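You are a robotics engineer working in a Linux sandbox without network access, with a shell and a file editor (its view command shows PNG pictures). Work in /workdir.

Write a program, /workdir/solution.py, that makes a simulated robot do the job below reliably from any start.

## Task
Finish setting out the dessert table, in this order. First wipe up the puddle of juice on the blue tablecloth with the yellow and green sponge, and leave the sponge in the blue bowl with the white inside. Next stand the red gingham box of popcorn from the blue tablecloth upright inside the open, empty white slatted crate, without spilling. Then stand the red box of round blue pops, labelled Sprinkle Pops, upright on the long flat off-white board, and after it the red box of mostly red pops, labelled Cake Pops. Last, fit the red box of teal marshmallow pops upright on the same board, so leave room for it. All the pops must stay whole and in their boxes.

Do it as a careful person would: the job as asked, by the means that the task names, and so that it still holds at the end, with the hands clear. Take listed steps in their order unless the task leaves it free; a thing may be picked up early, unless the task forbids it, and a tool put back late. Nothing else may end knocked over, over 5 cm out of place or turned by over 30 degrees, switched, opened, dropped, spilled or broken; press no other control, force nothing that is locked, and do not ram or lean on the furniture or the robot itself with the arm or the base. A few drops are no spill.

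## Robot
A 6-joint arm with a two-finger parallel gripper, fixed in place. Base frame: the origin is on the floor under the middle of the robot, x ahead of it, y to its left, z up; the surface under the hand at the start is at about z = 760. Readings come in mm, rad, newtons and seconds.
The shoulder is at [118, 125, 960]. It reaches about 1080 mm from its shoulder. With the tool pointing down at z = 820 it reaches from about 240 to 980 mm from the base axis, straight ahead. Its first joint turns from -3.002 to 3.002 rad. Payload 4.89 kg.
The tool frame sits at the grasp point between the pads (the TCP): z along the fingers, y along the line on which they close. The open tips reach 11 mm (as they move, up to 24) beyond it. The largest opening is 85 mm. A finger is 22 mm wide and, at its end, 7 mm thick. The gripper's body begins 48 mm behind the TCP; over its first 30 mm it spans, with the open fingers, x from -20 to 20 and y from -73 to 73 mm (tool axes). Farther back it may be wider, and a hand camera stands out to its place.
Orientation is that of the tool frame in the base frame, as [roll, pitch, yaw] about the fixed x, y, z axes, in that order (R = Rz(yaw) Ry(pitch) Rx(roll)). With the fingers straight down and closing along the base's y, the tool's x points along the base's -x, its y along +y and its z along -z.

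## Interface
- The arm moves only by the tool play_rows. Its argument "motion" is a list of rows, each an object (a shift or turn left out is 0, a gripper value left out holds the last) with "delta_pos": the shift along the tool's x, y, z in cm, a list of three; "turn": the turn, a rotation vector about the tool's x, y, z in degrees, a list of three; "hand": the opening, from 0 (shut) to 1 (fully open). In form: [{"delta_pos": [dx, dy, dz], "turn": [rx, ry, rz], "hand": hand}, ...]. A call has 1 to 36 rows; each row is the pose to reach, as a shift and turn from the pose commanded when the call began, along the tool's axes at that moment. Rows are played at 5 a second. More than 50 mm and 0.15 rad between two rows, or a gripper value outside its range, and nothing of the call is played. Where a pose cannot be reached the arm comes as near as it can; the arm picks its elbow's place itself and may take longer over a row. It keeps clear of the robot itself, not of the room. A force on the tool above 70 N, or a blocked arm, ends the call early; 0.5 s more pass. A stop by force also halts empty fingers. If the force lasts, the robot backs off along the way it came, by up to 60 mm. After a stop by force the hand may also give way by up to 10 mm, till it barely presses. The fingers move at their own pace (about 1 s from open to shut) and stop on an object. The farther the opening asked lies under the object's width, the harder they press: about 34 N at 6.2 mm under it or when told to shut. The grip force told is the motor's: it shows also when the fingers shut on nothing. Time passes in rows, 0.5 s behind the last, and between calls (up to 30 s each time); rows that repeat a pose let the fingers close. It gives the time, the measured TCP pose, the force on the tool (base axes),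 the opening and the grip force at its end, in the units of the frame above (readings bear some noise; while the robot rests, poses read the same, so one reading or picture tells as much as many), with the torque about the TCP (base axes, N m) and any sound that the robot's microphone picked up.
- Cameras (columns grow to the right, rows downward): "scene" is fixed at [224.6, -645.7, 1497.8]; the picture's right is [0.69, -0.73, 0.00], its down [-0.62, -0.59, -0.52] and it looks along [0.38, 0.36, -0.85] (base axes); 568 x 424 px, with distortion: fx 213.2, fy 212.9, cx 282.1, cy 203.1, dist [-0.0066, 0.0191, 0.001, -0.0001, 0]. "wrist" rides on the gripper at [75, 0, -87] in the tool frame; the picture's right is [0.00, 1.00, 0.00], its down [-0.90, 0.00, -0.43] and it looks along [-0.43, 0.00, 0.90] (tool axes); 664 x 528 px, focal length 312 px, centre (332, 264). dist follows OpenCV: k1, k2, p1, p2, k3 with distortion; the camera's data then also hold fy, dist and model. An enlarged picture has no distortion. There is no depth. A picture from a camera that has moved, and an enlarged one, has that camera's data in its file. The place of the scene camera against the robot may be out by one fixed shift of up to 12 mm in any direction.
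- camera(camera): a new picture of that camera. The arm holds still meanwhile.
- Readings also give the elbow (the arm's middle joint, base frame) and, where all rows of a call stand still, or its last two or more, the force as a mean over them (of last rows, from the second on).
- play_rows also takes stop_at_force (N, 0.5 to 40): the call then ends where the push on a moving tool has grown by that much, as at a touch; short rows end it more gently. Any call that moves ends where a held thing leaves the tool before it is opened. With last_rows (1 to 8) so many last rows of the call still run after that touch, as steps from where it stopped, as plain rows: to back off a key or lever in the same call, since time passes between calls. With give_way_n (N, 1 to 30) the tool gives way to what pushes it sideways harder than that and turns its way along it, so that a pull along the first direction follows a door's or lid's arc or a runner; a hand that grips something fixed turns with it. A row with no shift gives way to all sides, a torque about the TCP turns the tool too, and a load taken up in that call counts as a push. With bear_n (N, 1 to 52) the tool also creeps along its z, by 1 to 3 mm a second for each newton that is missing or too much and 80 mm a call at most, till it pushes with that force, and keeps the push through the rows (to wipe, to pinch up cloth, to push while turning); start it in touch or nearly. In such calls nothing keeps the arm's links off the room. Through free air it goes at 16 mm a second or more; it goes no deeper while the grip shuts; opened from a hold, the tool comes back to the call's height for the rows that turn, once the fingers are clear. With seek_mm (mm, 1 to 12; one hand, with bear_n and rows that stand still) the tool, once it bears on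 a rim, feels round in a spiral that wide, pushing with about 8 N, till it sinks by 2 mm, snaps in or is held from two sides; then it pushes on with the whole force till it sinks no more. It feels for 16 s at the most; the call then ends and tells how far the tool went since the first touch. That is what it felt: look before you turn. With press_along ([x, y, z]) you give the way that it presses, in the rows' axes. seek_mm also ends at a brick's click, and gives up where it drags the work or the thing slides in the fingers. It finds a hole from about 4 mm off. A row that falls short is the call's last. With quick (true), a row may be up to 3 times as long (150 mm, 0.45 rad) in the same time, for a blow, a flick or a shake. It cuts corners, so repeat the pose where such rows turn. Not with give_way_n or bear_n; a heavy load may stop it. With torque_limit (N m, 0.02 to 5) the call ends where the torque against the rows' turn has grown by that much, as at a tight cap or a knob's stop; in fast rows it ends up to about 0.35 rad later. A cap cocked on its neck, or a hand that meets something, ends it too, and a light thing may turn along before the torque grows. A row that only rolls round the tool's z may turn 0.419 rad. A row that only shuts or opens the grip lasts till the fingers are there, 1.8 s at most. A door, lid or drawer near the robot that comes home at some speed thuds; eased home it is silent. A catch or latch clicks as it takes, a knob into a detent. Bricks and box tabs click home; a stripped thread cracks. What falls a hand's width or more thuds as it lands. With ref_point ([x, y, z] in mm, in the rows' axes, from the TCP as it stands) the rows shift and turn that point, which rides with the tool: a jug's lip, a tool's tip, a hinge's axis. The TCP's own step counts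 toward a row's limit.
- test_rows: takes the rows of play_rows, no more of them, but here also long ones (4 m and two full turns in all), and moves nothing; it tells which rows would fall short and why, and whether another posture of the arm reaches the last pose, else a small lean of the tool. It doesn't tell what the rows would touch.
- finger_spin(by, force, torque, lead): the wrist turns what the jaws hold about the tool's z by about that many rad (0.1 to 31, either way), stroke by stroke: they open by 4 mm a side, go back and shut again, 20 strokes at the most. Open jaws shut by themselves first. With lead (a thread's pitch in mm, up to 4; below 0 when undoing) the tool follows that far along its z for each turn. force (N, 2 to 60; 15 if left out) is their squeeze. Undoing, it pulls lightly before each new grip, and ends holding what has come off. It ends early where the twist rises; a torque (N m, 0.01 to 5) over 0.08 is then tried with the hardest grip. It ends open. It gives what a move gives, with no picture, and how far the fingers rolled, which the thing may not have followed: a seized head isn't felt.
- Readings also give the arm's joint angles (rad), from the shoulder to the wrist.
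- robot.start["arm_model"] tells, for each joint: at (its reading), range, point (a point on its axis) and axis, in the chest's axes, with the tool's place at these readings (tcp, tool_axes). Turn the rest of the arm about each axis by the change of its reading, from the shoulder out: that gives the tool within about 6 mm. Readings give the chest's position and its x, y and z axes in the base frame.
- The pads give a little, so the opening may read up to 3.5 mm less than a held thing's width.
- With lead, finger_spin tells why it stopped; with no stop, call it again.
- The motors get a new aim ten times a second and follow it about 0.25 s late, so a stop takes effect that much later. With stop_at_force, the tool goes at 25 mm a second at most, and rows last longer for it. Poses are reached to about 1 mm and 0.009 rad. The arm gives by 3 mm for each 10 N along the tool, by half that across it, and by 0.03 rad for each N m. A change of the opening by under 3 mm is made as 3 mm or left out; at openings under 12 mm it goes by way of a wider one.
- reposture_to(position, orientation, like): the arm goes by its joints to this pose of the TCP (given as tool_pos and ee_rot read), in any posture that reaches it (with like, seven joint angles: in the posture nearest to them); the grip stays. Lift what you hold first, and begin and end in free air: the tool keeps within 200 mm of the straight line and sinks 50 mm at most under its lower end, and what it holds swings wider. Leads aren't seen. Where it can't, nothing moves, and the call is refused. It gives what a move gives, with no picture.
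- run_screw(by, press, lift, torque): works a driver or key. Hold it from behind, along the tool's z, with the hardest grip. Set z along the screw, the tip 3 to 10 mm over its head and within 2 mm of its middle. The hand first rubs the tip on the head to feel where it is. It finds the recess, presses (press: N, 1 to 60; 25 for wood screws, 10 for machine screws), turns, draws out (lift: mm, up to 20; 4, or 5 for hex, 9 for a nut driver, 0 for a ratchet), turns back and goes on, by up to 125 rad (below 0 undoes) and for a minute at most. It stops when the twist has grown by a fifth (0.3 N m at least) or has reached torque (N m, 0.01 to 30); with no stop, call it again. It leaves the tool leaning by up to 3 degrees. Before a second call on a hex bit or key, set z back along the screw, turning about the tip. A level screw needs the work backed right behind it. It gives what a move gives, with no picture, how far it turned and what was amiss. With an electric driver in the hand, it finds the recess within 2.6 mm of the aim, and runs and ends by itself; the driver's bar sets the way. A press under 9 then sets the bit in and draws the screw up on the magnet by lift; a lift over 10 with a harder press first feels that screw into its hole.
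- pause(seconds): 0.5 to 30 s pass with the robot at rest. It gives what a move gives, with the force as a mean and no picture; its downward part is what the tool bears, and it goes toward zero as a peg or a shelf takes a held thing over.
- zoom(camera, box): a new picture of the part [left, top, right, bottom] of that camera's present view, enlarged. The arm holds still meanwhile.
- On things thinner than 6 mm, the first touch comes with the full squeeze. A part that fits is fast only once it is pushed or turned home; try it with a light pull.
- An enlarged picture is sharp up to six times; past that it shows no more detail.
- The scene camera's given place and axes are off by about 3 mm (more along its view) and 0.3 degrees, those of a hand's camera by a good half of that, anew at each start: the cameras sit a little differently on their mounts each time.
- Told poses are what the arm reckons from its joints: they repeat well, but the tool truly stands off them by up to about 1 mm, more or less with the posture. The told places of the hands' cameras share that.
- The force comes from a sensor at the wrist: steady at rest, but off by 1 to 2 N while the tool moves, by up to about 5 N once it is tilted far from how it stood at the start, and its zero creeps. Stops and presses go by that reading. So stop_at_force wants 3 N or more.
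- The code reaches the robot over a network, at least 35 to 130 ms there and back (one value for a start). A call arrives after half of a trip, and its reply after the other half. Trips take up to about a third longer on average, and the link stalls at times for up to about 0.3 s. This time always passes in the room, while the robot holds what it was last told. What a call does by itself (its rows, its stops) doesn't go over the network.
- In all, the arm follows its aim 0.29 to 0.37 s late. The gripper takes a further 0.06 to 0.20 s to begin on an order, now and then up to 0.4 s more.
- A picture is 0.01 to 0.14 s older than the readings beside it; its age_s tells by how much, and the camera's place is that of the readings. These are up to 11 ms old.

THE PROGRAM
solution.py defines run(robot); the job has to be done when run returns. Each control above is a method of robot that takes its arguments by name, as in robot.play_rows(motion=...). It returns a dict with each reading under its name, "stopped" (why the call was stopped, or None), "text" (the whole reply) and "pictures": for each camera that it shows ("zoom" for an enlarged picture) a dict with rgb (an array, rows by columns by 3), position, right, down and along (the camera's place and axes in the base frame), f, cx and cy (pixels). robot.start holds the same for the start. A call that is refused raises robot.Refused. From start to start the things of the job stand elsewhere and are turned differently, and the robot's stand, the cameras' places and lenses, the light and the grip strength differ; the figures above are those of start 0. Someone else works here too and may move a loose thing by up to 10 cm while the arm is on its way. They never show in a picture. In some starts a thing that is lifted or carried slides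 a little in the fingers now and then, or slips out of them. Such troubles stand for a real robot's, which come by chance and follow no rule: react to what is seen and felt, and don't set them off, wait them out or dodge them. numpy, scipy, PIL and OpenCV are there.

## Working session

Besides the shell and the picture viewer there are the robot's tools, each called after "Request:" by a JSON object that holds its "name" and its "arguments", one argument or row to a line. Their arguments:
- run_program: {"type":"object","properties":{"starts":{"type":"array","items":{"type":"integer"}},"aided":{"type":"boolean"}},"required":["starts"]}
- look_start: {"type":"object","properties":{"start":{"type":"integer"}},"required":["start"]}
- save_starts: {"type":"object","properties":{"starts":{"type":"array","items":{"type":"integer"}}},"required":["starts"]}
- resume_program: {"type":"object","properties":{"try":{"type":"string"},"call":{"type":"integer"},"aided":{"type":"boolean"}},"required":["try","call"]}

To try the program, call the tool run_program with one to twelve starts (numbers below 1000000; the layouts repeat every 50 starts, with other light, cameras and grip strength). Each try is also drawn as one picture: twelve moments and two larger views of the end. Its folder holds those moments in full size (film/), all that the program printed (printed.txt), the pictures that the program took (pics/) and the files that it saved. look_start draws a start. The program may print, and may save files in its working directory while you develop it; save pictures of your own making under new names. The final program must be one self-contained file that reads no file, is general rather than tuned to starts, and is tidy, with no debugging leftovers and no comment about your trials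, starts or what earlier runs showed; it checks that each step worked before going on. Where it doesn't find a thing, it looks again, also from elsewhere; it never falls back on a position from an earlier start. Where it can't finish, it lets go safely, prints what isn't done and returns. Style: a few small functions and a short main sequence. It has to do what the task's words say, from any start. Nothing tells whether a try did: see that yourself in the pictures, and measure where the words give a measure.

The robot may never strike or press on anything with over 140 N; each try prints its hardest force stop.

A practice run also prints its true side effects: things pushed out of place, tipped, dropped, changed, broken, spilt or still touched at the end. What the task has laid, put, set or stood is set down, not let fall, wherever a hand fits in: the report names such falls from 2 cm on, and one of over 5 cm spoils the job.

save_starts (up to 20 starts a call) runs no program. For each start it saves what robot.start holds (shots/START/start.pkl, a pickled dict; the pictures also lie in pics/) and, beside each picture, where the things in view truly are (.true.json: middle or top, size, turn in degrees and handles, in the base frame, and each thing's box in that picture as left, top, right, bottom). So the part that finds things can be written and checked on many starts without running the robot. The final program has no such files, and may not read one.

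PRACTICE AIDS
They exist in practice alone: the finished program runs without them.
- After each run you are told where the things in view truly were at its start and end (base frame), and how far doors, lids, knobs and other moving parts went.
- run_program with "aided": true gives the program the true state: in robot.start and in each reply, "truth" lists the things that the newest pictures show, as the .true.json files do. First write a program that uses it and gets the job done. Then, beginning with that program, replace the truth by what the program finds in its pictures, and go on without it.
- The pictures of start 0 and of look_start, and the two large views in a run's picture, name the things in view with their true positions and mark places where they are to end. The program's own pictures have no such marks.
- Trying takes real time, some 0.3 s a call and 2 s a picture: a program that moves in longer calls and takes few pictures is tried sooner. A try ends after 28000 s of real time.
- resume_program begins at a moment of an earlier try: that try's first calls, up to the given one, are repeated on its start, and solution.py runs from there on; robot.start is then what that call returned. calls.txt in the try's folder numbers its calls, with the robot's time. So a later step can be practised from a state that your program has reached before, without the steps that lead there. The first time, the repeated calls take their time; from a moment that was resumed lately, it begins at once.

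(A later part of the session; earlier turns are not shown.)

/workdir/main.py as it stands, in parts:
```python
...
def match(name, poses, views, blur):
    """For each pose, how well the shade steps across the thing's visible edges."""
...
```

```bash
cd /workdir && grep -n "^update\|^plan\|TROUBLE\|^sight\|^confirm" runs/029_start606/log.txt | cut -c1-290 | sed -E 's/bowl\([^)]*\)[0-9.]+ //; s/stopped in row.*//' | head -42; grep -n "play.*stop_at_force': 7.*stopped" runs/029_start606/log.txt | cut -c1-110| head -4; python - <<'EOF'
from PIL import Image
im=Image.open('/workdir/runs/029_start547/film.png'); print(im.size)
EOF
```

```text
12:update crat(580 -904 760 23.7)0.59 boar(842 -589 760 45.1)0.46 spon(407 -335 760 57.5)0.87 popc(286 -472 760 42.5)0.32 mars(404 -473 760 45.7)0.55 spri(616 -472 760 48.4)0.59 cake(708 -311 760 46.7)0.58 puddle 7872
13:plan sponge lean -10 x 0 spot (684 -7 768 0.0) access 28 29
18:sight sponge(409 -341 760 57.5) q 0.66
21:sight sponge(407 -336 760 57.5) q 0.73
24:sight sponge(408 -341 760 57.0) q 0.79
75:confirm sponge(684 -12 768 -0.4) 0.59
76:plan popcorn lean 35 x -31 spot (497 -940 766 -66.3) access 5 30
81:TROUBLE in sight the sprinkle pops is no longer where it was
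82:TROUBLE in pick the sprinkle pops is no longer where it was
96:update spon(684 -12 768 -0.4)0.78 crat(582 -902 760 23.8)0.53 boar(841 -589 760 45.1)0.47 popc(286 -471 760 42.1)0.33 spri(615 -472 760 45.5)0.63 cake(708 -308 760 44.2)0.60 mars(708 -308 760 44.4)0.60 puddle 0
97:plan popcorn lean 45 x 31 spot (582 -902 766 113.8) access 48 29
102:sight popcorn(286 -471 760 41.0) q 0.47
105:sight popcorn(286 -471 760 40.3) q 0.50
108:sight popcorn(286 -471 760 40.3) q 0.47
110:TROUBLE in pick the arm did not get through (
124:update spon(684 -12 768 -0.4)0.81 crat(580 -904 760 23.7)0.55 boar(840 -589 760 45.0)0.48 popc(286 -472 760 46.4)0.31 spri(620 -473 760 44.7)0.52 cake(709 -310 760 46.7)0.62 mars(708 -310 760 46.8)0.61 puddle 0
125:plan popcorn lean 45 x 31 spot (580 -904 766 113.7) access 48 29
130:sight popcorn(290 -468 760 41.4) q 0.48
133:sight popcorn(286 -473 760 40.7) q 0.49
136:sight popcorn(286 -472 760 40.7) q 0.46
138:TROUBLE in pick the arm did not get through (
152:update spon(684 -12 768 -0.4)0.82 crat(580 -903 760 23.7)0.60 boar(844 -586 760 45.0)0.45 popc(286 -473 760 41.4)0.32 spri(618 -471 760 46.0)0.58 mars(403 -473 760 46.0)0.56 cake(707 -311 760 46.3)0.57 puddle 0
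153:plan popcorn lean 35 x -31 spot (498 -939 766 -66.3) access 5 30
156:TROUBLE in pick the sprinkle pops is no longer where it was
170:update spon(684 -12 768 -0.4)0.79 crat(581 -903 760 23.8)0.55 boar(844 -586 760 45.1)0.48 popc(286 -471 760 42.1)0.32 spri(615 -474 760 46.0)0.62 mars(707 -311 760 45.6)0.56 cake(707 -311 760 46.0)0.56 puddle 0
171:plan popcorn lean 45 x 31 spot (581 -903 766 113.8) access 48 29
176:sight popcorn(287 -471 760 40.7) q 0.48
179:sight popcorn(287 -472 760 41.4) q 0.52
182:sight popcorn(287 -472 760 41.4) q 0.48
184:TROUBLE in pick the arm did not get through (
198:update spon(684 -12 768 -0.4)0.80 crat(580 -904 760 23.6)0.56 boar(842 -588 760 45.1)0.48 popc(286 -472 760 45.7)0.30 spri(620 -473 760 45.4)0.52 mars(708 -311 760 47.0)0.58 cake(708 -310 760 47.2)0.58 puddle 0
199:plan popcorn lean 35 x 31 spot (498 -940 766 113.6) access 51 30
204:sight popcorn(285 -473 760 41.4) q 0.52
207:sight popcorn(286 -472 760 41.4) q 0.55
210:sight popcorn(286 -473 760 40.7) q 0.50
212:TROUBLE in pick the arm did not get through (
226:update spon(684 -12 768 -0.4)0.81 crat(580 -903 760 23.7)0.64 boar(841 -589 760 45.0)0.47 popc(286 -472 760 41.4)0.32 spri(616 -471 760 48.3)0.58 mars(707 -311 760 46.1)0.58 cake(707 -311 760 46.0)0.58 puddle 0
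227:plan popcorn lean 45 x 31 spot (580 -903 766 113.7) access 48 29
232:sight popcorn(286 -472 760 41.0) q 0.49
235:sight popcorn(286 -472 760 41.0) q 0.52
238:sight popcorn(286 -472 760 41.0) q 0.48
240:TROUBLE in pick the arm did not get through (
109:   play 14 None {'stop_at_force': 7} [ 319.9 -442.8  921.6] F [-2.2  0.4  0.4] w 84.8 0.2 stopped in row 1
137:   play 13 None {'stop_at_force': 7} [ 319.4 -443.5  922.3] F [-1.3  1.6  1.2] w 84.8 0.1 stopped in row 1
183:   play 14 None {'stop_at_force': 7} [ 320.  -443.   921.5] F [-2.3  0.4  0.5] w 84.8 0.0 stopped in row 1
211:   play 14 None {'stop_at_force': 7} [ 315.8 -446.4  921.2] F [-1.1  0.1  0.1] w 84.8 0.0 stopped in row 1
(1280, 1000)
```

```bash
cd /workdir && cat > t_slide.py <<'EOF'
import glob,re,sys
tot={}
for f in sorted(glob.glob('runs/0[2-9]*/log.txt')):
    if f[5:8]<(sys.argv[1] if len(sys.argv)>1 else '020'): continue
    name=None;seq=[];F=0
    def out():
        if name and name!='spon' and seq:
            big=any(isinstance(s,tuple) and (abs(s[1])>5 or abs(s[2])>6) for s in seq)
            t=tot.setdefault(name,[0,0]); t[0]+=1; t[1]+=big
            if big:
                txt=[];last=None
                for s in seq:
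                    if not isinstance(s,tuple): txt.append(s); continue
                    txt.append('.' if last and abs(s[1]-last[1])<2 and abs(s[2]-last[2])<2.5 or not last and abs(s[1])<2 and abs(s[2])<2.5 else '(%.0f,%.0f,%.0f°)'%s); last=s
                print(f[5:8],f[14:17],name,lean,'F%.0f'%F,''.join(txt))
    for l in open(f):
        if l.startswith('plan '): out(); name=l.split()[1][:4]; lean=re.search(r'lean (\S+)',l).group(1); seq=[]; F=0
        if m:=re.match(r'   play 1 [3-7][\d.]+ .* w [\d.]+ ([\d.]+)',l): F=float(m.group(1))
        if m:=re.match(r'follow (\d) x(\S+) z(\S+) tilt (\S+)',l): seq.append(tuple(map(float,m.groups()[1:])) if m.group(1)=='1' else '?')
        if l.startswith('TROUBLE') and seq: seq.append('!')
        if l.startswith('carry done') and seq: seq.append('|')
    out()
print(tot)
EOF
python t_slide.py; grep -n "moved" runs/029_start606/log.txt | sed -n 18,27p; sed -n 76,82p runs/029_start606/log.txt | cut -c1-100
```

```text
020 311 spri 45 F24 (-2,-16,8°)!.
020 333 popc 25 F20 ...(-0,-4,-1°)..|?
020 344 mars 75 F22 (1,-10,13°)!.
022 401 cake 55 F21 (0,-0,3°)...(2,-0,8°).|.
022 407 mars 75 F21 (-0,-4,3°)(-1,-6,4°)....|.
022 416 popc 25 F23 .(-0,-4,-0°)..(-2,-7,-1°)..|?
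023 520 mars 75 F23 (3,-10,12°)!(3,-10,20°).
023 526 mars 75 F26 (-6,-20,6°)!.
023 529 popc 35 F22 .(2,-7,7°).....|?
027 520 cake 55 F22 .....(2,-2,6°)|.
027 526 spri 45 F25 .(0,-1,6°)...|.
028 537 cake 55 F23 (0,-0,3°).(0,-0,9°).|.
028 540 mars 75 F23 (-0,-13,10°)!.
029 543 spri 45 F24 (4,-7,19°)!.!!!
029 547 cake 55 F20 (1,-10,10°)(6,-20,22°)!(14,-15,43°).
029 550 popc 45 F26 ..(1,-3,2°).(-1,-6,3°)..|?
029 553 mars 75 F23 (-2,-23,4°)!.
029 606 spri 45 F22 (4,-3,23°)!.
029 606 spri 55 F22 (2,-7,10°).!..!.
029 615 mars 75 F22 .!(-9,-19,6°).
{'popc': [64, 4], 'spri': [65, 5], 'cake': [58, 4], 'mars': [68, 7]}
94:moved 
99:moved 
101:moved 
104:moved 
107:moved 
122:moved 
127:moved cra 0.06/8
129:moved 
132:moved 
135:moved 
plan popcorn lean 35 x -31 spot (497 -940 766 -66.3) access 5 30
  look 26
moved spr 0.15/46 spo 0.79/15
  look 27
moved spr 0.19/46 spo 0.79/15
TROUBLE in sight the sprinkle pops is no longer where it was
TROUBLE in pick the sprinkle pops is no longer where it was
```

```bash
cd /workdir && wc -l src/*.py && cat src/a_head.py src/b_see.py
```

```text
  146 src/a_head.py
  302 src/b_see.py
  395 src/c_plan.py
  296 src/d_act.py
 1139 total
"""Set out the dessert table: wipe up the juice, then put away the popcorn and the pops.

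Everything is found with the wrist camera, by fitting the things' known shapes to its
pictures. Lengths are in mm and angles in degrees. A pose is a 4 x 4 matrix in the base
frame; a thing's origin is the middle of its underside, with x along its length.
"""
import copy
import functools
import itertools
from collections import namedtuple

import cv2
import numpy as np
from scipy import ndimage

TABLE = 760.0
BASE = np.array([60.0, 0.0, 960.0])
OPEN = 85.0

# shade: the colour mask in which a thing's edges show; least: the match that it takes to
# count as found; floor: the height at which it carries another thing; heads: the middles of
# its pops, with the label facing +y.
Kind = namedtuple('Kind', 'size shade least floor heads', defaults=(0, ()))
KINDS = {
    'bowl': Kind((248, 248, 100), 'solid', 0.47, floor=8),
    'crate': Kind((395, 154, 133), 'bright', 0.33, floor=6),
    'board': Kind((370, 116, 9), 'solid', 0.2, floor=9),
    'sponge': Kind((90, 60, 32), 'green', 0.35),
    'marshmallow pops': Kind((110, 68, 112), 'red', 0.24, heads=(
        (-67, 20, 155), (-32, 19, 145), (-2, 20, 157), (32, 20, 156), (67, 19, 145),
        (-52, -23, 158), (-19, -24, 163), (17, -22, 158), (50, -21, 151))),
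    'cake pops': Kind((110, 68, 112), 'red', 0.24, heads=(
        (6, 20, 133), (69, 20, 149), (-42, -22, 152), (6, -21, 151), (54, -21, 151))),
    'sprinkle pops': Kind((105, 68, 112), 'red', 0.24, heads=(
        (-34, 23, 153), (11, 21, 142), (-19, -29, 172), (23, -28, 173), (66, -28, 178))),
    'popcorn': Kind((106, 61, 163), 'popcorn', 0.09),
}
POPS = ('sprinkle pops', 'cake pops', 'marshmallow pops')
BOXES = ('popcorn',) + POPS
HOMES = {'sponge': 'bowl', 'popcorn': 'crate', **dict.fromkeys(POPS, 'board')}
HEAD_RADIUS = 18
STRIPE = (39, 75)
WALL = 10
CLUTTER_HEIGHT = 80

CELL = 4.0
GRID = np.stack(np.meshgrid(np.arange(-300, 1300, CELL), np.arange(-1200, 1200, CELL), [TABLE],
                            indexing='ij'), -1)[:, :, 0]
RANGE = np.linalg.norm((GRID - BASE)[..., :2], axis=-1)


class Trouble(Exception):
    """A step did not go as planned."""


# ---------------------------------------------------------------- geometry

def rotation(vector):
    return cv2.Rodrigues(np.radians(vector))[0]


def frame(position=(0, 0, 0), **turns):
    """A pose at `position`, turned about the named fixed axes in the order given."""
    pose = np.eye(4)
    for axis, angle in turns.items():
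        pose[:3, :3] = rotation([float(angle) * (axis == name) for name in 'xyz']) @ pose[:3, :3]
    pose[:3, 3] = position
    return pose


def tool(position, heading, lean=0.0):
    """A tool pose with the fingers down, leaning towards `heading`; the camera trails."""
    return frame(position, y=180 - lean, z=heading)


def polar(radius, azimuth, z):
    angle = np.radians(azimuth)
    return np.array([BASE[0] + radius * np.cos(angle), BASE[1] + radius * np.sin(angle), z])


def bearing(vector):
    return np.degrees(np.arctan2(vector[1], vector[0]))


def lifted(pose, rise):
    return frame((0, 0, rise)) @ pose


def backed(pose, distance):
    return pose @ frame((0, 0, -distance))


def transform(poses, points):
    """Points of shape (m, 3) as placed by one pose or by a stack of them."""
    return np.asarray(points) @ np.swapaxes(poses[..., :3, :3], -1, -2) + poses[..., None, :3, 3]


def turn_between(a, b):
    return np.degrees(cv2.Rodrigues(a[:3, :3].T @ b[:3, :3])[0].ravel())


def shift(a, b):
    return np.linalg.norm(a[:3, 3] - b[:3, 3])


def gap(a, b):
    """How far two poses lie apart, a degree counting as 6 mm."""
    return max(shift(a, b), 6 * np.linalg.norm(turn_between(a, b)))


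def blend(a, b, share):
    pose = frame(a[:3, 3] + share * (b[:3, 3] - a[:3, 3]))
    pose[:3, :3] = a[:3, :3] @ rotation(share * turn_between(a, b))
    return pose


def subdivide(way, step):
    poses = [way[0]]
    for a, b in zip(way, way[1:]):
        count = int(np.ceil(gap(a, b) / step - 1e-6))
        poses += [b if k == count else blend(a, b, k / count) for k in range(1, count + 1)]
    return poses


def lattice(*axes):
    return np.array(list(itertools.product(*axes)), float)


def offsets(shifts, angles, axis):
    """A stack of poses: every shift with every turn about one axis."""
    turns = np.array([frame(**{axis: angle}) for angle in angles])
    poses = np.tile(turns, (len(shifts), 1, 1))
    poses[:, :3, 3] = np.repeat(shifts, len(turns), axis=0)
    return poses


def outside(name, pose, points):
    """How far points lie outside a thing's outline as seen from above; negative within."""
    length, width, _ = KINDS[name].size
    local = abs((points - pose[:3, 3]) @ pose[:3, :2])
    if name == 'bowl':
        return np.linalg.norm(local, axis=-1) - length / 2
    beyond = local - (length / 2, width / 2)
    return np.linalg.norm(beyond.clip(0), axis=-1) + beyond.max(axis=-1).clip(max=0)


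# ---------------------------------------------------------------- seeing

# The right half of the open hand in the wrist picture, in focal lengths from its centre.
HAND_OUTLINE = np.array([(0, 188), (85, 188), (125, 215), (140, 175), (98, 105), (100, 38),
                         (135, 38), (185, 100), (215, 120), (400, 120), (900, 900), (0, 900)]) / 312


class View:
    """A wrist picture as colour masks that can be read at points in space."""

    def __init__(self, picture, load=None):
        self.position = np.array(picture['position'], float)
        self.axes = np.array([picture[axis] for axis in ('right', 'down', 'along')], float)
        self.focal, self.centre = picture['f'], np.array([picture['cx'], picture['cy']])
        r, g, b = cv2.split(cv2.GaussianBlur(np.float32(picture['rgb']), (0, 0), 0.7) + 4)
        least, most = np.minimum(np.minimum(r, g), b), np.maximum(np.maximum(r, g), b)
        masks = {
            'solid': (r > 0.45 * b) | (g > 0.78 * b) | (g < 1.35 * r),
            'red': (r > np.minimum(1.7 * g, g + 80)) & (r > 1.4 * b),
            'green': (g > 1.15 * r) & (g > 1.15 * b),
            'teal': (g > 1.25 * r) & (g > 0.8 * b) & (b > 0.9 * g),
            'pale': (least > 0.6 * most) & (most > 70),
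            'pink': (r > 1.1 * g) & (r < 1.9 * g) & (b > 0.85 * g) & (b < 1.4 * g),
            'gingham': cv2.morphologyEx(np.uint8((r > 1.15 * g) & (b > 0.9 * g) & (r > b)),
                                        cv2.MORPH_CLOSE, np.ones((11, 11))),
            'bright': 2.5 * np.log((least + 10) / (262 - least)),
        }
        cream = np.clip(25 * (g - b) / (g + b) - 0.25, 0, 1) * (g > 0.75 * r)
        masks['popcorn'] = (np.clip((r / b - 0.3) / 0.7, 0, 1)
                            * (1 - cv2.GaussianBlur(cream, (0, 0), 1.5) / 2))
        hand = np.zeros(r.shape, np.uint8)
        for side in (-1, 1):
            outline = HAND_OUTLINE * (side, 1) * self.focal + self.centre
            cv2.fillPoly(hand, [np.int32(outline)], 1)
        if load is not None:
            cv2.fillConvexPoly(hand, cv2.convexHull(np.int32(self.pixels(load))), 1)
        self.masks = {name: cv2.GaussianBlur(np.float32(mask), (0, 0), 0.6)
                      for name, mask in masks.items()}
        for mask in self.masks.values():
            mask[hand > 0] = np.nan
        self.masks['redness'] = cv2.GaussianBlur(np.clip(2.5 * (r - g) / (r + g), 0, 1), (0, 0), 2)

    def pixels(self, points):
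        local = (points - self.position) @ self.axes.T
        pixels = local[..., :2] / np.maximum(local[..., 2:], 1e-3) * self.focal + self.centre
        return np.where(local[..., 2:] > 0, np.clip(pixels, -9999, 9999), -9999)

    def read(self, shade, points):
        """The mask's values at the points; NaN out of the picture or behind hand and load."""
        pixels = np.float32(self.pixels(points)).reshape(-1, points.shape[-2], 2)
        values = cv2.remap(self.masks[shade], pixels, None, cv2.INTER_LINEAR, borderValue=np.nan)
        return values.reshape(points.shape[:-1])


def average(values, axis=None, prior=1e-6):
    """The mean of the values that are known, drawn towards 0 where they are few."""
    return np.nansum(values, axis) / (np.isfinite(values).sum(axis) + prior)


def share(views, shade, points):
    return average([view.read(shade, points) for view in views])


def facing(views, point, direction, least):
    """The views that look at a point from about this direction."""
    sights = [view.position - point for view in views]
    return [view for view, sight in zip(views, sights)
            if sight @ direction > least * np.linalg.norm(sight)]


def layer(views, shade, height):
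    """What each view shows on the level plane at this height over the table."""
    return np.array([view.read(shade, GRID + (0, 0, height)) for view in views])


def tablecloth(views):
    """Maps of where the cloth is bare, and of the whole table."""
    bare = np.fmin.reduce(layer(views, 'solid', 0)) < 0.5
    patches, _ = ndimage.label(ndimage.binary_opening(bare, iterations=2))
    largest = patches == np.argmax(np.bincount(patches[patches > 0], minlength=1))
    table = np.zeros(bare.shape, np.uint8)
    cv2.fillConvexPoly(table, cv2.convexHull(cv2.findNonZero(np.uint8(largest))), 1)
    return bare, table > 0


def level(x0, x1, y0, y1, z):
    return np.array([(x0, y0, z), (x1, y0, z), (x1, y1, z), (x0, y1, z)], float)


def sides(length, width, low, high):
    ring = level(-length / 2, length / 2, -width / 2, width / 2, 0)
    return [np.array([a, b, b, a]) + np.outer((low, low, high, high), (0, 0, 1))
            for a, b in zip(ring, np.roll(ring, -1, axis=0))]


def faces(name):
    """The polygons that show in a thing's shade, anticlockwise as seen from outside."""
    length, width, height = KINDS[name].size
    x, y = length / 2, width / 2
    if name in POPS:
        return sides(length, width, 0, STRIPE[0]) + sides(length, width, STRIPE[1], height)
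    if name == 'bowl':
        angles = np.linspace(0, 2 * np.pi, 40, endpoint=False)
        return [np.c_[x * np.cos(angles), y * np.sin(angles), np.full(40, height)]]
    if name == 'crate':
        return [level(-x, x, -y, WALL - y, height), level(-x, x, y - WALL, y, height),
                level(-x, WALL - x, -y, y, height), level(x - WALL, x, -y, y, height)]
    top = [level(-x, x, -y, y, height)]
    return top if name == 'sponge' else top + sides(length, width, 0, height)


def edge_points(name):
    """Points on the faces' edges, each with the way inwards, the room there and the normal."""
    found = []
    for face in faces(name):
        normal = np.cross(face[1] - face[0], face[2] - face[1])
        normal /= np.linalg.norm(normal)
        for a, b in zip(face, np.roll(face, -1, axis=0)):
            length = np.linalg.norm(b - a)
            inwards = np.cross(normal, b - a) / length
            room = ((face - a) @ inwards).max() / 2
            count = round(length / max(12, KINDS[name].size[0] / 20))
            found += [(a + (b - a) * (k + 0.5) / count, inwards, [room], normal)
                      for k in range(count if length > WALL else 0)]
    return [np.array(column) for column in zip(*found)]


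EDGES = {name: edge_points(name) for name in KINDS}


def match(name, poses, views, blur):
    """For each pose, how well the shade steps across the thing's visible edges."""
    points, inwards, room, normals = EDGES[name]
    depth = blur * (np.arange(len(points))[:, None] % 3 + 1) / 3
    inner = transform(poses, points + inwards * np.minimum(depth, room))
    outer = transform(poses, points - inwards * depth)
    steps = []
    for view in views:
        sight = view.position - inner
        towards = (sight * (normals @ np.swapaxes(poses[:, :3, :3], 1, 2))).sum(-1)
        step = view.read(KINDS[name].shade, inner) - view.read(KINDS[name].shade, outer)
        step[towards < 0.15 * np.linalg.norm(sight, axis=-1)] = np.nan
        steps.append(np.clip(step, -1, 1))
    return average(np.hstack(steps), axis=1, prior=12)


def fit(name, pose, views, blurs=(12, 12, 6, 6, 3, 3, 2)):
    """Slide and turn a standing thing until it matches the views."""
    notches = np.array([0, -1, 1, -2, 2])
    for blur in blurs:
        step = notches * blur / 3
        turns = [0] if name == 'bowl' else np.degrees(step / (KINDS[name].size[0] / 2))
        poses = pose @ offsets(lattice(step, step, [0]), turns, 'z')
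        pose = poses[np.argmax(match(name, poses, views, blur))]
    return pose


def quality(name, pose, views, blur=12):
    return match(name, pose[None], views, blur)[0]


def hints(name, views):
    """A map of the table in which the thing stands out, and whether it does so as a ring."""
    height = KINDS[name].size[2]
    if name in POPS:
        low, stripe, high = (layer(views, 'red', z) for z in (20, 57, 93))
        return average(np.minimum(low, high) - stripe, axis=0).clip(0), True
    if name == 'popcorn':
        prism = np.vstack([layer(views, 'solid', z) for z in (0, 50, 100, height)])
        return tablecloth(views)[1] & (np.fmin.reduce(prism) > 0.5), False
    plane = layer(views, KINDS[name].shade, height)
    least = np.fmin.reduce(plane)
    return np.where(np.isfinite(least), least, np.nanmedian(least)), name == 'crate'


def candidates(name, views, free, count):
    """The poses in the free cells at which the thing's outline best fits its map."""
    plane, ring = hints(name, views)
    length = KINDS[name].size[0]
    span = np.arange(-(length // 1.6 // CELL), length // 1.6 // CELL + 1) * CELL
    yaws = [0] if name == 'bowl' else np.arange(0, 180, 900 / length)
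    fits = []
    for yaw in yaws:
        beyond = outside(name, frame(z=yaw), lattice(span, span, [0])) + WALL / 2 * (name == 'crate')
        plus = abs(beyond) < 6 if ring else abs(beyond + 10) < 10
        minus = ~plus & (abs(beyond) < 18 if ring else abs(beyond - 8) < 8)
        kernel = (plus / plus.sum() - minus / minus.sum()).reshape(len(span), -1)
        fits.append(np.where(free, cv2.filter2D(np.float32(plane), -1, np.float32(kernel)), 0))
    fits = np.array(fits)
    peaks = np.argwhere((fits == ndimage.maximum_filter(fits, 9, mode='wrap')) & (fits > 0.01))
    peaks = sorted(map(tuple, peaks), key=lambda peak: -fits[peak])[:count]
    return [frame(GRID[row, column], z=yaws[turn]) for turn, row, column in peaks]


def core(name, pose):
    """Points well inside a thing: as long as it stands there, they hide the cloth."""
    length, width, height = KINDS[name].size
    if name == 'bowl':
        return transform(pose, lattice((-75, 0, 75), (-75, 0, 75), [height]))
    heights = (12, 25, height - 25, height - 12) if name in BOXES else [height - 4]
    x, y = length / 2 - width / 5, width / 2 - width / 5
    return transform(pose, lattice(np.linspace(-x, x, 5), (-y, 0, y), heights))


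def likeness(name, pose, views):
    """From 0 to 1: how far a thing of the right shape also has the right colours."""
    if name in POPS:
        return 1
    if name == 'popcorn':
        return min(1, gingham_rim(pose, views) / 0.5)
    return share(views, 'green' if name == 'sponge' else 'pale', core(name, pose))


def flavour(name, pose, views):
    """How well the pops over a box suit a name: the cake pops are red, the marshmallows teal."""
    top = transform(pose, lattice(np.linspace(-45, 45, 7), (-20, 20), [155]))
    red, teal = share(views, 'red', top), share(views, 'teal', top)
    return (0.15 - red - teal, red, teal)[POPS.index(name)]


def gingham_rim(pose, views):
    """The share of gingham seen where the upper walls of the popcorn box should be."""
    length, width, height = KINDS['popcorn'].size
    rim = np.vstack([lattice(np.linspace(-40, 40, 7), (-width / 2, width / 2), [height - 12]),
                     lattice((-length / 2, length / 2), np.linspace(-20, 20, 5), [height - 12])])
    return share(views, 'gingham', transform(pose, rim))


def gingham_end(pose, view):
    """The share of gingham seen high on the end of the popcorn box that faces the camera."""
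    length, _, height = KINDS['popcorn'].size
    end = np.sign((view.position - pose[:3, 3]) @ pose[:3, 0]) * length / 2
    patch = lattice([end], np.linspace(-20, 20, 5), height - np.array([12, 22, 32]))
    return share([view], 'gingham', transform(pose, patch))


def label_forward(pose, views):
    """The pose of a pop box, turned half round if need be so that its label faces +y."""
    def label_seen(pose):
        label = transform(pose, lattice((-15, 0, 15), [34], (42, 57, 72)))
        return average([view.read('pale', label) - 0.4
                        for view in facing(views, label[4], pose[:3, 1], 0.15)])
    return max((pose, pose @ frame(z=180)), key=label_seen)


def juice(views, where):
    """The cells of the largest patch of juice among the table cells given."""
    pink = average(layer(views, 'pink', 0), axis=0) > 0.5
    patches, count = ndimage.label(ndimage.binary_opening(pink & where))
    if not count:
        return np.zeros_like(where)
    return patches == np.argmax(np.bincount(patches[patches > 0]))


class Hold:
    """A thing in the hand; a box's near end is watched to tell how it slides."""

    def __init__(self, name, origin, hand, view):
        self.name, self.origin = name, origin
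        self.grip = self.planned = np.linalg.inv(origin) @ hand
        length, width, height = KINDS[name].size
        end = -np.sign(self.grip[0, 2]) * length / 2
        margin = -3 if name == 'popcorn' else 10
        self.face = np.random.default_rng(0).uniform(
            (end, -width / 2 - margin, -margin), (end, width / 2 + margin, height + margin - 2), (1200, 3))
        near = (abs(self.face[:, 1]) < width / 2 + 4) & (self.face[:, 2] > -8)
        self.pattern = near * view.read('redness', transform(origin, self.face))

    def corners(self, hand):
        length, width, height = KINDS[self.name].size
        return transform(hand @ np.linalg.inv(self.grip), lattice(
            (-length / 2 - 4, length / 2 + 4), (-width / 2 - 4, width / 2 + 4), (-4, height + 4)))

    def likeness(self, view, poses):
        """For each pose of the box, how well its end correlates with its first picture."""
        seen = view.read('redness', transform(poses, self.face))
        a, b = (values - average(values, axis=1)[:, None]
                for values in (seen + 0 * self.pattern, self.pattern + 0 * seen))
        return average(a * b, 1, 20) / np.sqrt(average(a * a, 1) * average(b * b, 1) + 1e-9)

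    def follow(self, view, hand):
        """Bring the grip up to date from a picture; whether the thing was recognised."""
        if self.name not in BOXES:
            return True
        pivot = frame(self.grip[:3, 3])
        before = hand @ np.linalg.inv(self.grip) @ pivot
        slides = offsets(lattice(range(-12, 13, 4), [0], range(-36, 9, 4)), range(-26, 27, 2), 'y')
        for step in (2, 1, 1, 0.5, 0.5, 0):
            cost = 0.002 * np.linalg.norm(slides[:, :3, 3], axis=1) + 0.05 * abs(slides[:, 0, 2])
            likeness = self.likeness(view, before @ slides @ np.linalg.inv(pivot))
            best = np.argmax(likeness - cost)
            shifts = np.arange(-2, 3) * step
            slides = offsets(lattice(shifts, [0], shifts), shifts * 0.7, 'y') @ slides[best]
        if recognised := likeness[best] > 0.55:
            self.grip = pivot @ np.linalg.inv(before @ slides[0]) @ hand
        return recognised

    def slid(self):
        """Whether the thing has slid so far that it should be taken anew."""
        return shift(self.grip, self.planned) > 10 or gap(self.grip, self.planned) > 60
```

```bash
cd /workdir && cat src/c_plan.py
```

```text
# ---------------------------------------------------------------- room to move

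def balls(low, high, radius):
    """Rows of x, y, z and radius that roughly fill a block."""
    axes = [np.linspace(a + radius, b - radius,
                        int(np.ceil((b - a - 2 * radius) / max(1.3 * radius, 12))) + 1)
            if b - a > 2 * radius else [(a + b) / 2] for a, b in zip(low, high)]
    return lattice(*axes, [radius])


FINGER = np.vstack([balls((-11, 42, -26), (11, 52, 15), 5), balls((-18, 40, -48), (18, 68, -24), 12)])
HAND = np.vstack([
    FINGER, FINGER * (1, -1, 1, 1),
    balls((-20, -73, -90), (20, 73, -48), 12),       # knuckles
    balls((-30, -38, -110), (37, 38, -84), 12),      # body
    balls((-38, -38, -170), (38, 38, -80), 38),
    balls((-57, -15, -115), (-35, 15, -77), 8),      # plug
    balls((35, -8, -125), (70, 8, -100), 8),         # bracket
    balls((62, -15, -116), (98, 15, -80), 15)])      # camera
LINK_RADII = (65, 55, 45, 45, 45, 45, 45, 45, 50, 45, 45, 46, 45, 46, 42, 42)
MAST = np.array([-75, -169])
UP = np.array([0, 0, 1.0])
STANDOFF = 120
HOVER = 20
DETOURS = ((0, 110), (0, 70, 140), (0, -45, 45, -90, 90), (0, -45, 45, -90, 90), (0, -25, 25),
           (0, 0.15, 0.3, 0.4, 0.5, 0.6, 0.7), (0, 25, 50, 90, 135, 165, 195))


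class Linkage:
    """The arm's joint angles and links for a tool pose, with the elbow up."""

    def __init__(self, start):
        model = start['arm_model']
        joints, across = np.array(model['point']), np.array(model['axis'][1])
        along = np.array(model['tool_axes'][2])
        self.upper = np.linalg.norm(np.cross(joints[3] - joints[1], across))
        self.fore = np.linalg.norm(np.cross(joints[4] - joints[3], across))
        self.side = (joints[5] - joints[0]) @ across
        self.wrist = np.linalg.norm(np.cross(joints[6] - joints[5], along))
        self.hand = (model['tcp'] - joints[5]) @ along
        self.limits = np.delete(np.array(model['range']), 2, axis=0)
        # Narrower ranges keep the arm from folding onto itself and off the wrist's singularity.
        self.limits[1, 0], self.limits[2, 1], self.limits[4] = -0.85, 2.76, (0.22, 2.52)

    def solve(self, poses):
        """Joint angles, the slack left in the joints (as a length) and points along the links."""
        x, z = poses[:, :3, 0], poses[:, :3, 2]
        flange = poses[:, :3, 3] - self.hand * z - BASE
        pan = (np.arctan2(flange[:, 1], flange[:, 0])
               - np.arcsin(np.minimum(1, self.side / np.hypot(flange[:, 0], flange[:, 1]))))
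        out = np.c_[np.cos(pan), np.sin(pan), 0 * pan]
        across = np.cross(UP, out)
        link = np.cross(z, across)
        link /= np.linalg.norm(link, axis=1, keepdims=True)
        wrist = flange - self.wrist * link - self.side * across
        reach = np.linalg.norm(wrist, axis=1)
        bend = np.arccos(np.clip((reach ** 2 - self.upper ** 2 - self.fore ** 2)
                                 / (2 * self.upper * self.fore), -1, 1))
        tilt = (np.arctan2((wrist * out).sum(1), wrist[:, 2])
                - np.arctan2(self.fore * np.sin(bend), self.upper + self.fore * np.cos(bend)))
        pitch = tilt + bend + np.arctan2(link[:, 2], (link * out).sum(1))
        swivel = np.arccos((z * across).sum(1))
        roll = np.arctan2((np.cross(x, link) * z).sum(1), -(link * x).sum(1))
        angles = np.c_[pan, tilt, bend, pitch, swivel, roll]
        spare = np.minimum(angles - self.limits[:, 0], self.limits[:, 1] - angles).min(axis=1)
        slack = np.minimum(200 * spare, self.upper + self.fore - reach)
        elbow = self.upper * (np.sin(tilt)[:, None] * out + np.cos(tilt)[:, None] * UP)
        points = [*np.linspace(elbow, wrist, 9), wrist - 15 * across, wrist + 60 * across,
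                  wrist + self.side * across - 15 * link, flange - 50 * link,
                  flange - 15 * z, flange + 35 * z, flange + 80 * z]
        return angles, slack, np.stack(points, axis=1) + BASE


def distance(name, pose, points):
    """How far points lie from a standing thing, pops included; bowl and crate are hollow."""
    kind = KINDS[name]
    flat = outside(name, pose, points)
    above = points[..., 2] - pose[2, 3] - kind.size[2]
    if name in ('bowl', 'crate'):
        taper = -above.clip(max=0) if name == 'bowl' else 0
        flat = np.maximum(flat + 0.2 * taper, -flat - WALL - 0.45 * taper)
    apart = np.hypot(flat.clip(0), above.clip(0))
    if kind.heads:
        local = (points - pose[:3, 3]) @ pose[:3, :3]
        beyond = local - local.clip(np.min(kind.heads, axis=0), np.max(kind.heads, axis=0))
        apart = np.minimum(apart, np.linalg.norm(beyond, axis=-1) - HEAD_RADIUS)
    return apart


def cargo(name, grip):
    """Balls that stand for a held thing, in the tool's frame."""
    length, width, height = KINDS[name].size
    filled = np.vstack([balls((-length / 2, -width / 2, 0), (length / 2, width / 2, height), 14),
                        *[(*head, HEAD_RADIUS) for head in KINDS[name].heads]])
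    return np.c_[transform(np.linalg.inv(grip), filled[:, :3]), filled[:, 3]]


def first(option):
    return option[0]


def risk(clearance):
    return np.exp(-np.maximum(clearance, -60) / 12)


class World:
    """What is known of the table, and the room that it leaves the arm."""

    def __init__(self, start):
        self.linkage = Linkage(start)
        self.things, self.done, self.views, self.tried = {}, set(), [], []
        self.puddle = np.zeros(RANGE.shape, bool)
        self.to_clutter = np.full(RANGE.shape, 1000.0)

    def resting(self, name, pose):
        """The pose at the height of whatever carries the thing there."""
        home = HOMES.get(name)
        inside = home in self.things and outside(home, self.things[home], pose[:3, 3]) < -15
        return lifted(pose, TABLE + (KINDS[home].floor if inside else 0) - pose[2, 3])

    def find(self, name, guesses):
        """The pose of the best likeness of a thing anywhere in the views, or None."""
        best, best_score = None, KINDS[name].least
        free = RANGE < (900 if name in HOMES else 1150)
        if HOMES.get(name) in self.things:
            free |= outside(HOMES[name], self.things[HOMES[name]], GRID) < 0
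        for other in set(BOXES) & set(self.things):
            free &= outside(other, self.things[other], GRID) > 22
        for guess in guesses + candidates(name, self.views, free, 20 if name in BOXES else 7):
            pose = fit(name, self.resting(name, guess), self.views)
            score = quality(name, pose, self.views) * likeness(name, pose, self.views)
            if score > best_score:
                best, best_score = pose, score
        return best

    def name_pops(self):
        """The pop boxes are alike in shape: share out their names by the pops' colours."""
        names = [name for name in POPS if name not in self.done]
        poses = [self.things.pop(name) for name in names if name in self.things]
        order = max(itertools.permutations(names, len(poses)), key=lambda order: sum(
            flavour(name, pose, self.views) for name, pose in zip(order, poses)))
        for name, pose in zip(order, poses):
            self.things[name] = label_forward(fit(name, pose, self.views), self.views)

    def update(self, views):
        """Find all that isn't put away yet; whatever else covers the cloth is clutter."""
        self.views = views
        gone = self.moved(views)
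        self.done -= {name for name, home in HOMES.items() if name in gone or home in gone}
        kept = self.done | {HOMES[name] for name in self.done if name in HOMES}
        last = {name: [pose] for name, pose in self.things.items()}
        self.things = {name: pose for name, pose in self.things.items() if name in kept}
        for name in KINDS:
            if name not in self.things and (pose := self.find(name, last.get(name, []))) is not None:
                self.things[name] = pose
        self.name_pops()
        bare, table = tablecloth(views)
        covered = table & ~bare
        for name, pose in self.things.items():
            covered &= outside(name, pose, GRID) > (4 if name in ('board', 'crate') else 10)
        self.puddle = juice(views, covered & self.isolated(covered))
        covered &= ~ndimage.binary_dilation(self.puddle, iterations=3)
        clutter = ndimage.binary_opening(covered, np.ones((5, 5)))
        self.to_clutter = ndimage.distance_transform_edt(~clutter) * CELL

    @staticmethod
    def isolated(covered):
        """The cells of patches that are of a puddle's size and within easy reach."""
        patches, _ = ndimage.label(ndimage.binary_opening(covered, np.ones((5, 5))))
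        area = np.bincount(patches.ravel())[patches] * CELL ** 2
        return (area > 2000) & (area < 22000) & (RANGE < 850)

    def moved(self, views):
        """The things through which the cloth now shows."""
        gone = []
        for name, pose in self.things.items():
            points = core(name, pose)
            seen = [1 - view.read('solid', points) for view in facing(views, points[-1], UP, 0.25)]
            if not (name == 'sponge' and name in self.done) and average(seen, prior=4) > 0.17:
                gone.append(name)
        return gone

    def missing(self):
        names = [name for name in KINDS if name not in self.things]
        return names + (['juice'] if 'juice' not in self.done and not self.puddle.any() else [])

    def room(self, poses, skip=None, grip=None):
        """The least gap at each pose; `skip` is the thing reached for, or held by `grip`."""
        angles, slack, links = self.linkage.solve(poses)
        carried = HAND if grip is None else np.vstack([HAND, cargo(skip, grip)])
        points = np.concatenate([links, transform(poses, carried[:, :3])], axis=1)
        radii = np.broadcast_to(np.r_[LINK_RADII, carried[:, 3]], points.shape[:2])
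        over = points[..., 2] - radii - TABLE
        gaps = np.linalg.norm(points[..., :2] - MAST, axis=-1) - radii
        gaps -= np.where(points[..., 2] > 1310, 45, 10)
        for part in (slice(len(LINK_RADII)), slice(len(LINK_RADII) + 2 * len(FINGER),
                                                   len(LINK_RADII) + len(HAND))):
            gaps[:, part] = np.minimum(gaps[:, part], over[:, part] + 10)
        near = over < 260
        gaps[near] = np.minimum(gaps[near], self.apart(points[near], skip) - radii[near])
        slack[1:][abs(np.diff(angles[:, 5])) > 1] = -100
        return np.minimum(gaps.min(axis=1), slack + 15 * (slack > 0))

    def apart(self, points, skip):
        """How far points lie from the nearest thing on the table."""
        cells = np.rint((points - GRID[0, 0])[:, :2] / CELL).clip(0, np.array(RANGE.shape) - 1)
        above = (points[:, 2] - TABLE - CLUTTER_HEIGHT).clip(0)
        return np.min([np.hypot(self.to_clutter[tuple(cells.astype(int).T)], above)]
                      + [distance(name, pose, points) for name, pose in self.things.items()
                         if name not in (skip, 'board')], axis=0)

    def clearance(self, way, *load):
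        return self.room(np.array(subdivide(way, 25)), *load).min()

    def swing(self, a, b):
        """A way from one pose to another that goes round the base."""
        ends = []
        for pose, angles in zip((a, b), self.linkage.solve(np.array([a, b]))[0]):
            offset, heading = pose[:3, 3] - BASE, bearing(pose[:3, 1]) - 90
            heading += 360 * round((np.degrees(angles[0] - angles[5]) - heading) / 360)
            lean = np.degrees(np.arctan2(-pose[2, 0], -pose[2, 2]))
            ends.append(np.array([np.hypot(*offset[:2]), bearing(offset), pose[2, 3], heading, lean]))
        count = int((abs(ends[1] - ends[0]) * (1, 12, 1, 4, 4)).max() / 30) + 2
        return [a] + [tool(polar(*at[:3]), *at[3:]) for at in np.linspace(*ends, count)[1:-1]] + [b]

    def judge(self, way, *load):
        """What a way costs for being tight, and whether it is free. A load costs for being
        high as well, since that is where a slip does harm."""
        way = np.array(subdivide(way, 25))
        room = self.room(way, *load)
        cost = risk(2 * room - 22).sum() / 5
        if load:
            drops = way[1:, 2, 3] - load[1][2, 3] - TABLE
            steps = np.linalg.norm(np.diff(way[:, :3, 3], axis=0), axis=1)
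            harm = np.interp(drops, (30, 70, 270), (0, 0.006, 0.01))
            cost += steps @ harm * (1 if load[0] in BOXES else 0.2)
        return cost, room.min() > min(0, room[0] - 2)

    def route(self, a, b):
        """A way for the empty hand: up, across and down, if need be backing out first or
        coming in from ahead; or else a detour. None if there is no way."""
        for ending in ([b], [lifted(backed(b, -100), 220), b]):
            ways = []
            for out, z in itertools.product((a, backed(a, 100)), (1140, 1080, 1020, 960, 0)):
                across = self.swing(*(lifted(end, max(0, z - end[2, 3])) for end in (out, ending[0])))
                way = [a, out, *across, *ending]
                cost, free = self.judge(way)
                ways.append((not free, cost + 0.05 * len(ways), way))
            blocked, _, way = min(ways, key=lambda option: option[:2])
            if not blocked:
                return way
        return self.haul(a, b)[1]

    def detour(self, a, b, back, lead, x, y, turn, share, rise):
        """A low way for a load. It backs out, bulges and turns aside on the way, rises after a
        share of it and ends with a straight lead."""
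        low = max(a[2, 3], b[2, 3] + HOVER)
        out = backed(lifted(a, 10), back) if back else a
        entry = frame(lead * np.cross(UP, b[:3, 1])) @ b
        path = self.swing(*(lifted(end, max(0, low - end[2, 3])) for end in (out, entry)))
        for k, bulge in enumerate(np.sin(np.linspace(0, np.pi, len(path)))):
            at = path[k][:3, 3]
            path[k] = frame(at + bulge * np.array([x, y, 0]), z=bulge * turn) @ frame(-at) @ path[k]
        path.append(lifted(b, low - b[2, 3]))
        k = int(share * len(path))
        return [a, out, *path[:k + 1], *[lifted(pose, rise) for pose in path[k:]], b]

    def haul(self, a, b, *load):
        """The cost and the poses of the best way found by varying a detour."""
        @functools.cache
        def cost(settings):
            tightness, free = self.judge(self.detour(a, b, *settings), *load)
            return not free, tightness

        found = []
        for rise in (0, 165):
            settings = (0, 0, 0, 0, 0, 0, rise)
            for k, values in 3 * list(enumerate(DETOURS)):
                settings = min((settings[:k] + (value,) + settings[k + 1:] for value in values), key=cost)
            found.append(settings)
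        best = min(found, key=cost)
        return (np.inf, None) if cost(best)[0] else (cost(best)[1], self.detour(a, b, *best))

    def access(self, name, pose, grip):
        """The room that the open hand has on its way to or from a thing that stands at a pose."""
        then = copy.copy(self)
        then.things = {**self.things, name: pose}
        clear = backed(pose @ grip, STANDOFF)
        return min(then.clearance([pose @ grip, clear], name),
                   then.clearance([clear, lifted(clear, 100)]))


def parking(world, hand, hold):
    """The place on the cloth straight below a load, if it can be left there; else None."""
    pose = hand @ np.linalg.inv(hold.planned)
    spot = frame((*pose[:2, 3], TABLE), z=bearing(pose[:3, 0]))
    length, width, _ = KINDS[hold.name].size
    outline = transform(spot, lattice((-length / 2, 0, length / 2), (-width / 2, 0, width / 2), [0]))
    free = (all(outside(name, other, outline).min() > 8 for name, other in world.things.items())
            and world.clearance([hand, spot @ hold.planned], hold.name, hold.planned) > 5
            and world.access(hold.name, spot, hold.planned) > 5)
    return spot if free else None


def grips(name):
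    """Tool poses in a thing's own frame, each with a cost. Boxes are pinched near the rim,
    which is as deep as the pads reach, and from an end, under the pops."""
    length, _, height = KINDS[name].size
    if name == 'sponge':
        options = [(abs(lean) / 200 + abs(x) / 150, (x, 0, 30), lean)
                   for lean in range(-40, 50, 10) for x in (0, -18, 18)]
    elif name == 'popcorn':
        options = [(0, (0, 0, height - 19), 15), (0.02, (-5, 0, height - 16), 25)]
        options += [(0.1, (22 - length / 2, 0, height - 16), lean) for lean in (25, 35, 45)]
    else:
        options = [(0, (21 - length / 2, 0, height - 15), lean) for lean in range(45, 85, 5)]
    heads = np.reshape(KINDS[name].heads, (-1, 3))
    for (cost, point, lean), end in itertools.product(options, (0, 180)):
        grip = frame(z=end) @ tool(point, 0, lean)
        hand = transform(np.array([backed(grip, d) for d in (0, 15, 30, 60)]), HAND[:, :3])
        apart = np.linalg.norm(hand[..., None, :] - heads, axis=-1) - HAND[:, 3:] - HEAD_RADIUS
        if apart.min(initial=60) > 3:
            yield cost + risk(2 * apart.min(initial=60)), grip


def spots(world, name):
    """The poses in which a thing may be left, each with a cost. The sponge may go in end first.
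    Pop boxes stand across the board, side by side, and its middle is kept for the last."""
    if name == 'sponge':
        places = lattice([0], range(0, 360, 30), (0, -20, 20))
    elif name == 'popcorn':
        places = lattice((0, -90, 90), (90, -90, 0, 180), [0])
    else:
        places = lattice([0] if name == POPS[-1] else (-118, 118), (90, -90), [0])
    home, floor = world.things[HOMES[name]], KINDS[HOMES[name]].floor
    return [(abs(tilt) / 150 + abs(x) / 200, home @ frame((x, 0, floor), y=tilt, z=yaw))
            for x, yaw, tilt in places]


def choices(world, name):
    """Grips with spots that leave room at both ends, each with a cost: first the best of each
    spot and end, then the second best, and so on. A grip costs more each time it is tried."""
    takes = []
    for cost, grip in grips(name):
        room = world.access(name, world.things[name], grip)
        cost += 0.2 * sum(gap(world.things[name] @ grip, take) < 25 for take in world.tried)
        takes += [(cost + risk(room), grip)] if room > 0 else []
    alike = {}
    for cost, grip in sorted(takes, key=first)[:10]:
        for index, (extra, spot) in enumerate(spots(world, name)):
            over = lifted(spot @ grip, KINDS[HOMES[name]].size[2] + HOVER)
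            room = min(world.access(name, spot, grip), world.clearance([over, spot @ grip], name, grip))
            if room > 0:
                alike.setdefault((index, grip[1, 1] > 0), []).append((cost + extra + risk(room), grip, spot))
    ranked = [((rank, choice[0]), choice) for group in alike.values()
              for rank, choice in enumerate(sorted(group, key=first))]
    return [choice for _, choice in sorted(ranked, key=first)]


def plan(world, name, hand):
    """The grip and the spot for a thing that leave the most room from start to end."""
    best = (np.inf, None, None)
    for count, (cost, grip, spot) in enumerate(choices(world, name)[:16], 1):
        take = world.things[name] @ grip
        if cost < best[0] and world.route(hand, backed(take, STANDOFF)):
            cost += world.haul(take, spot @ grip, name, grip)[0] / 4
            best = min(best, (cost, grip, spot), key=first)
        if count >= 4 and best[0] < np.inf:
            break
    if best[0] == np.inf:
        raise Trouble(f'there is no room to move the {name}')
    return best[1:]


def plan_wipe(world, grip):
    """To-and-fro strokes over the puddle, turned the way that leaves the most room."""
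    cells = GRID[world.puddle]
    best = (np.inf, None)
    for yaw in range(0, 360, 15):
        middle = frame(cells.mean(axis=0), z=yaw)
        local = transform(np.linalg.inv(middle), cells)
        low, high = local.min(axis=0), local.max(axis=0)
        inset = min(32, (high - low)[0] / 2)
        lanes = np.linspace(low[0] + inset, high[0] - inset, 2 + int((high - low)[0] / 130))
        way = [middle @ frame((x, y, 0)) @ grip
               for x in lanes for y in (low[1] - 8, high[1] + 8, low[1] - 8)]
        clearance = world.clearance([lifted(way[0], 60), *way, lifted(way[-1], 60)], 'sponge', grip)
        roll = world.linkage.solve(way[0][None])[0][0, 5]
        if clearance > 0:
            best = min(best, (risk(clearance) + 0.02 * abs(roll), way), key=first)
    if best[1] is None:
        raise Trouble('there is no room to wipe')
    return best[1]
```

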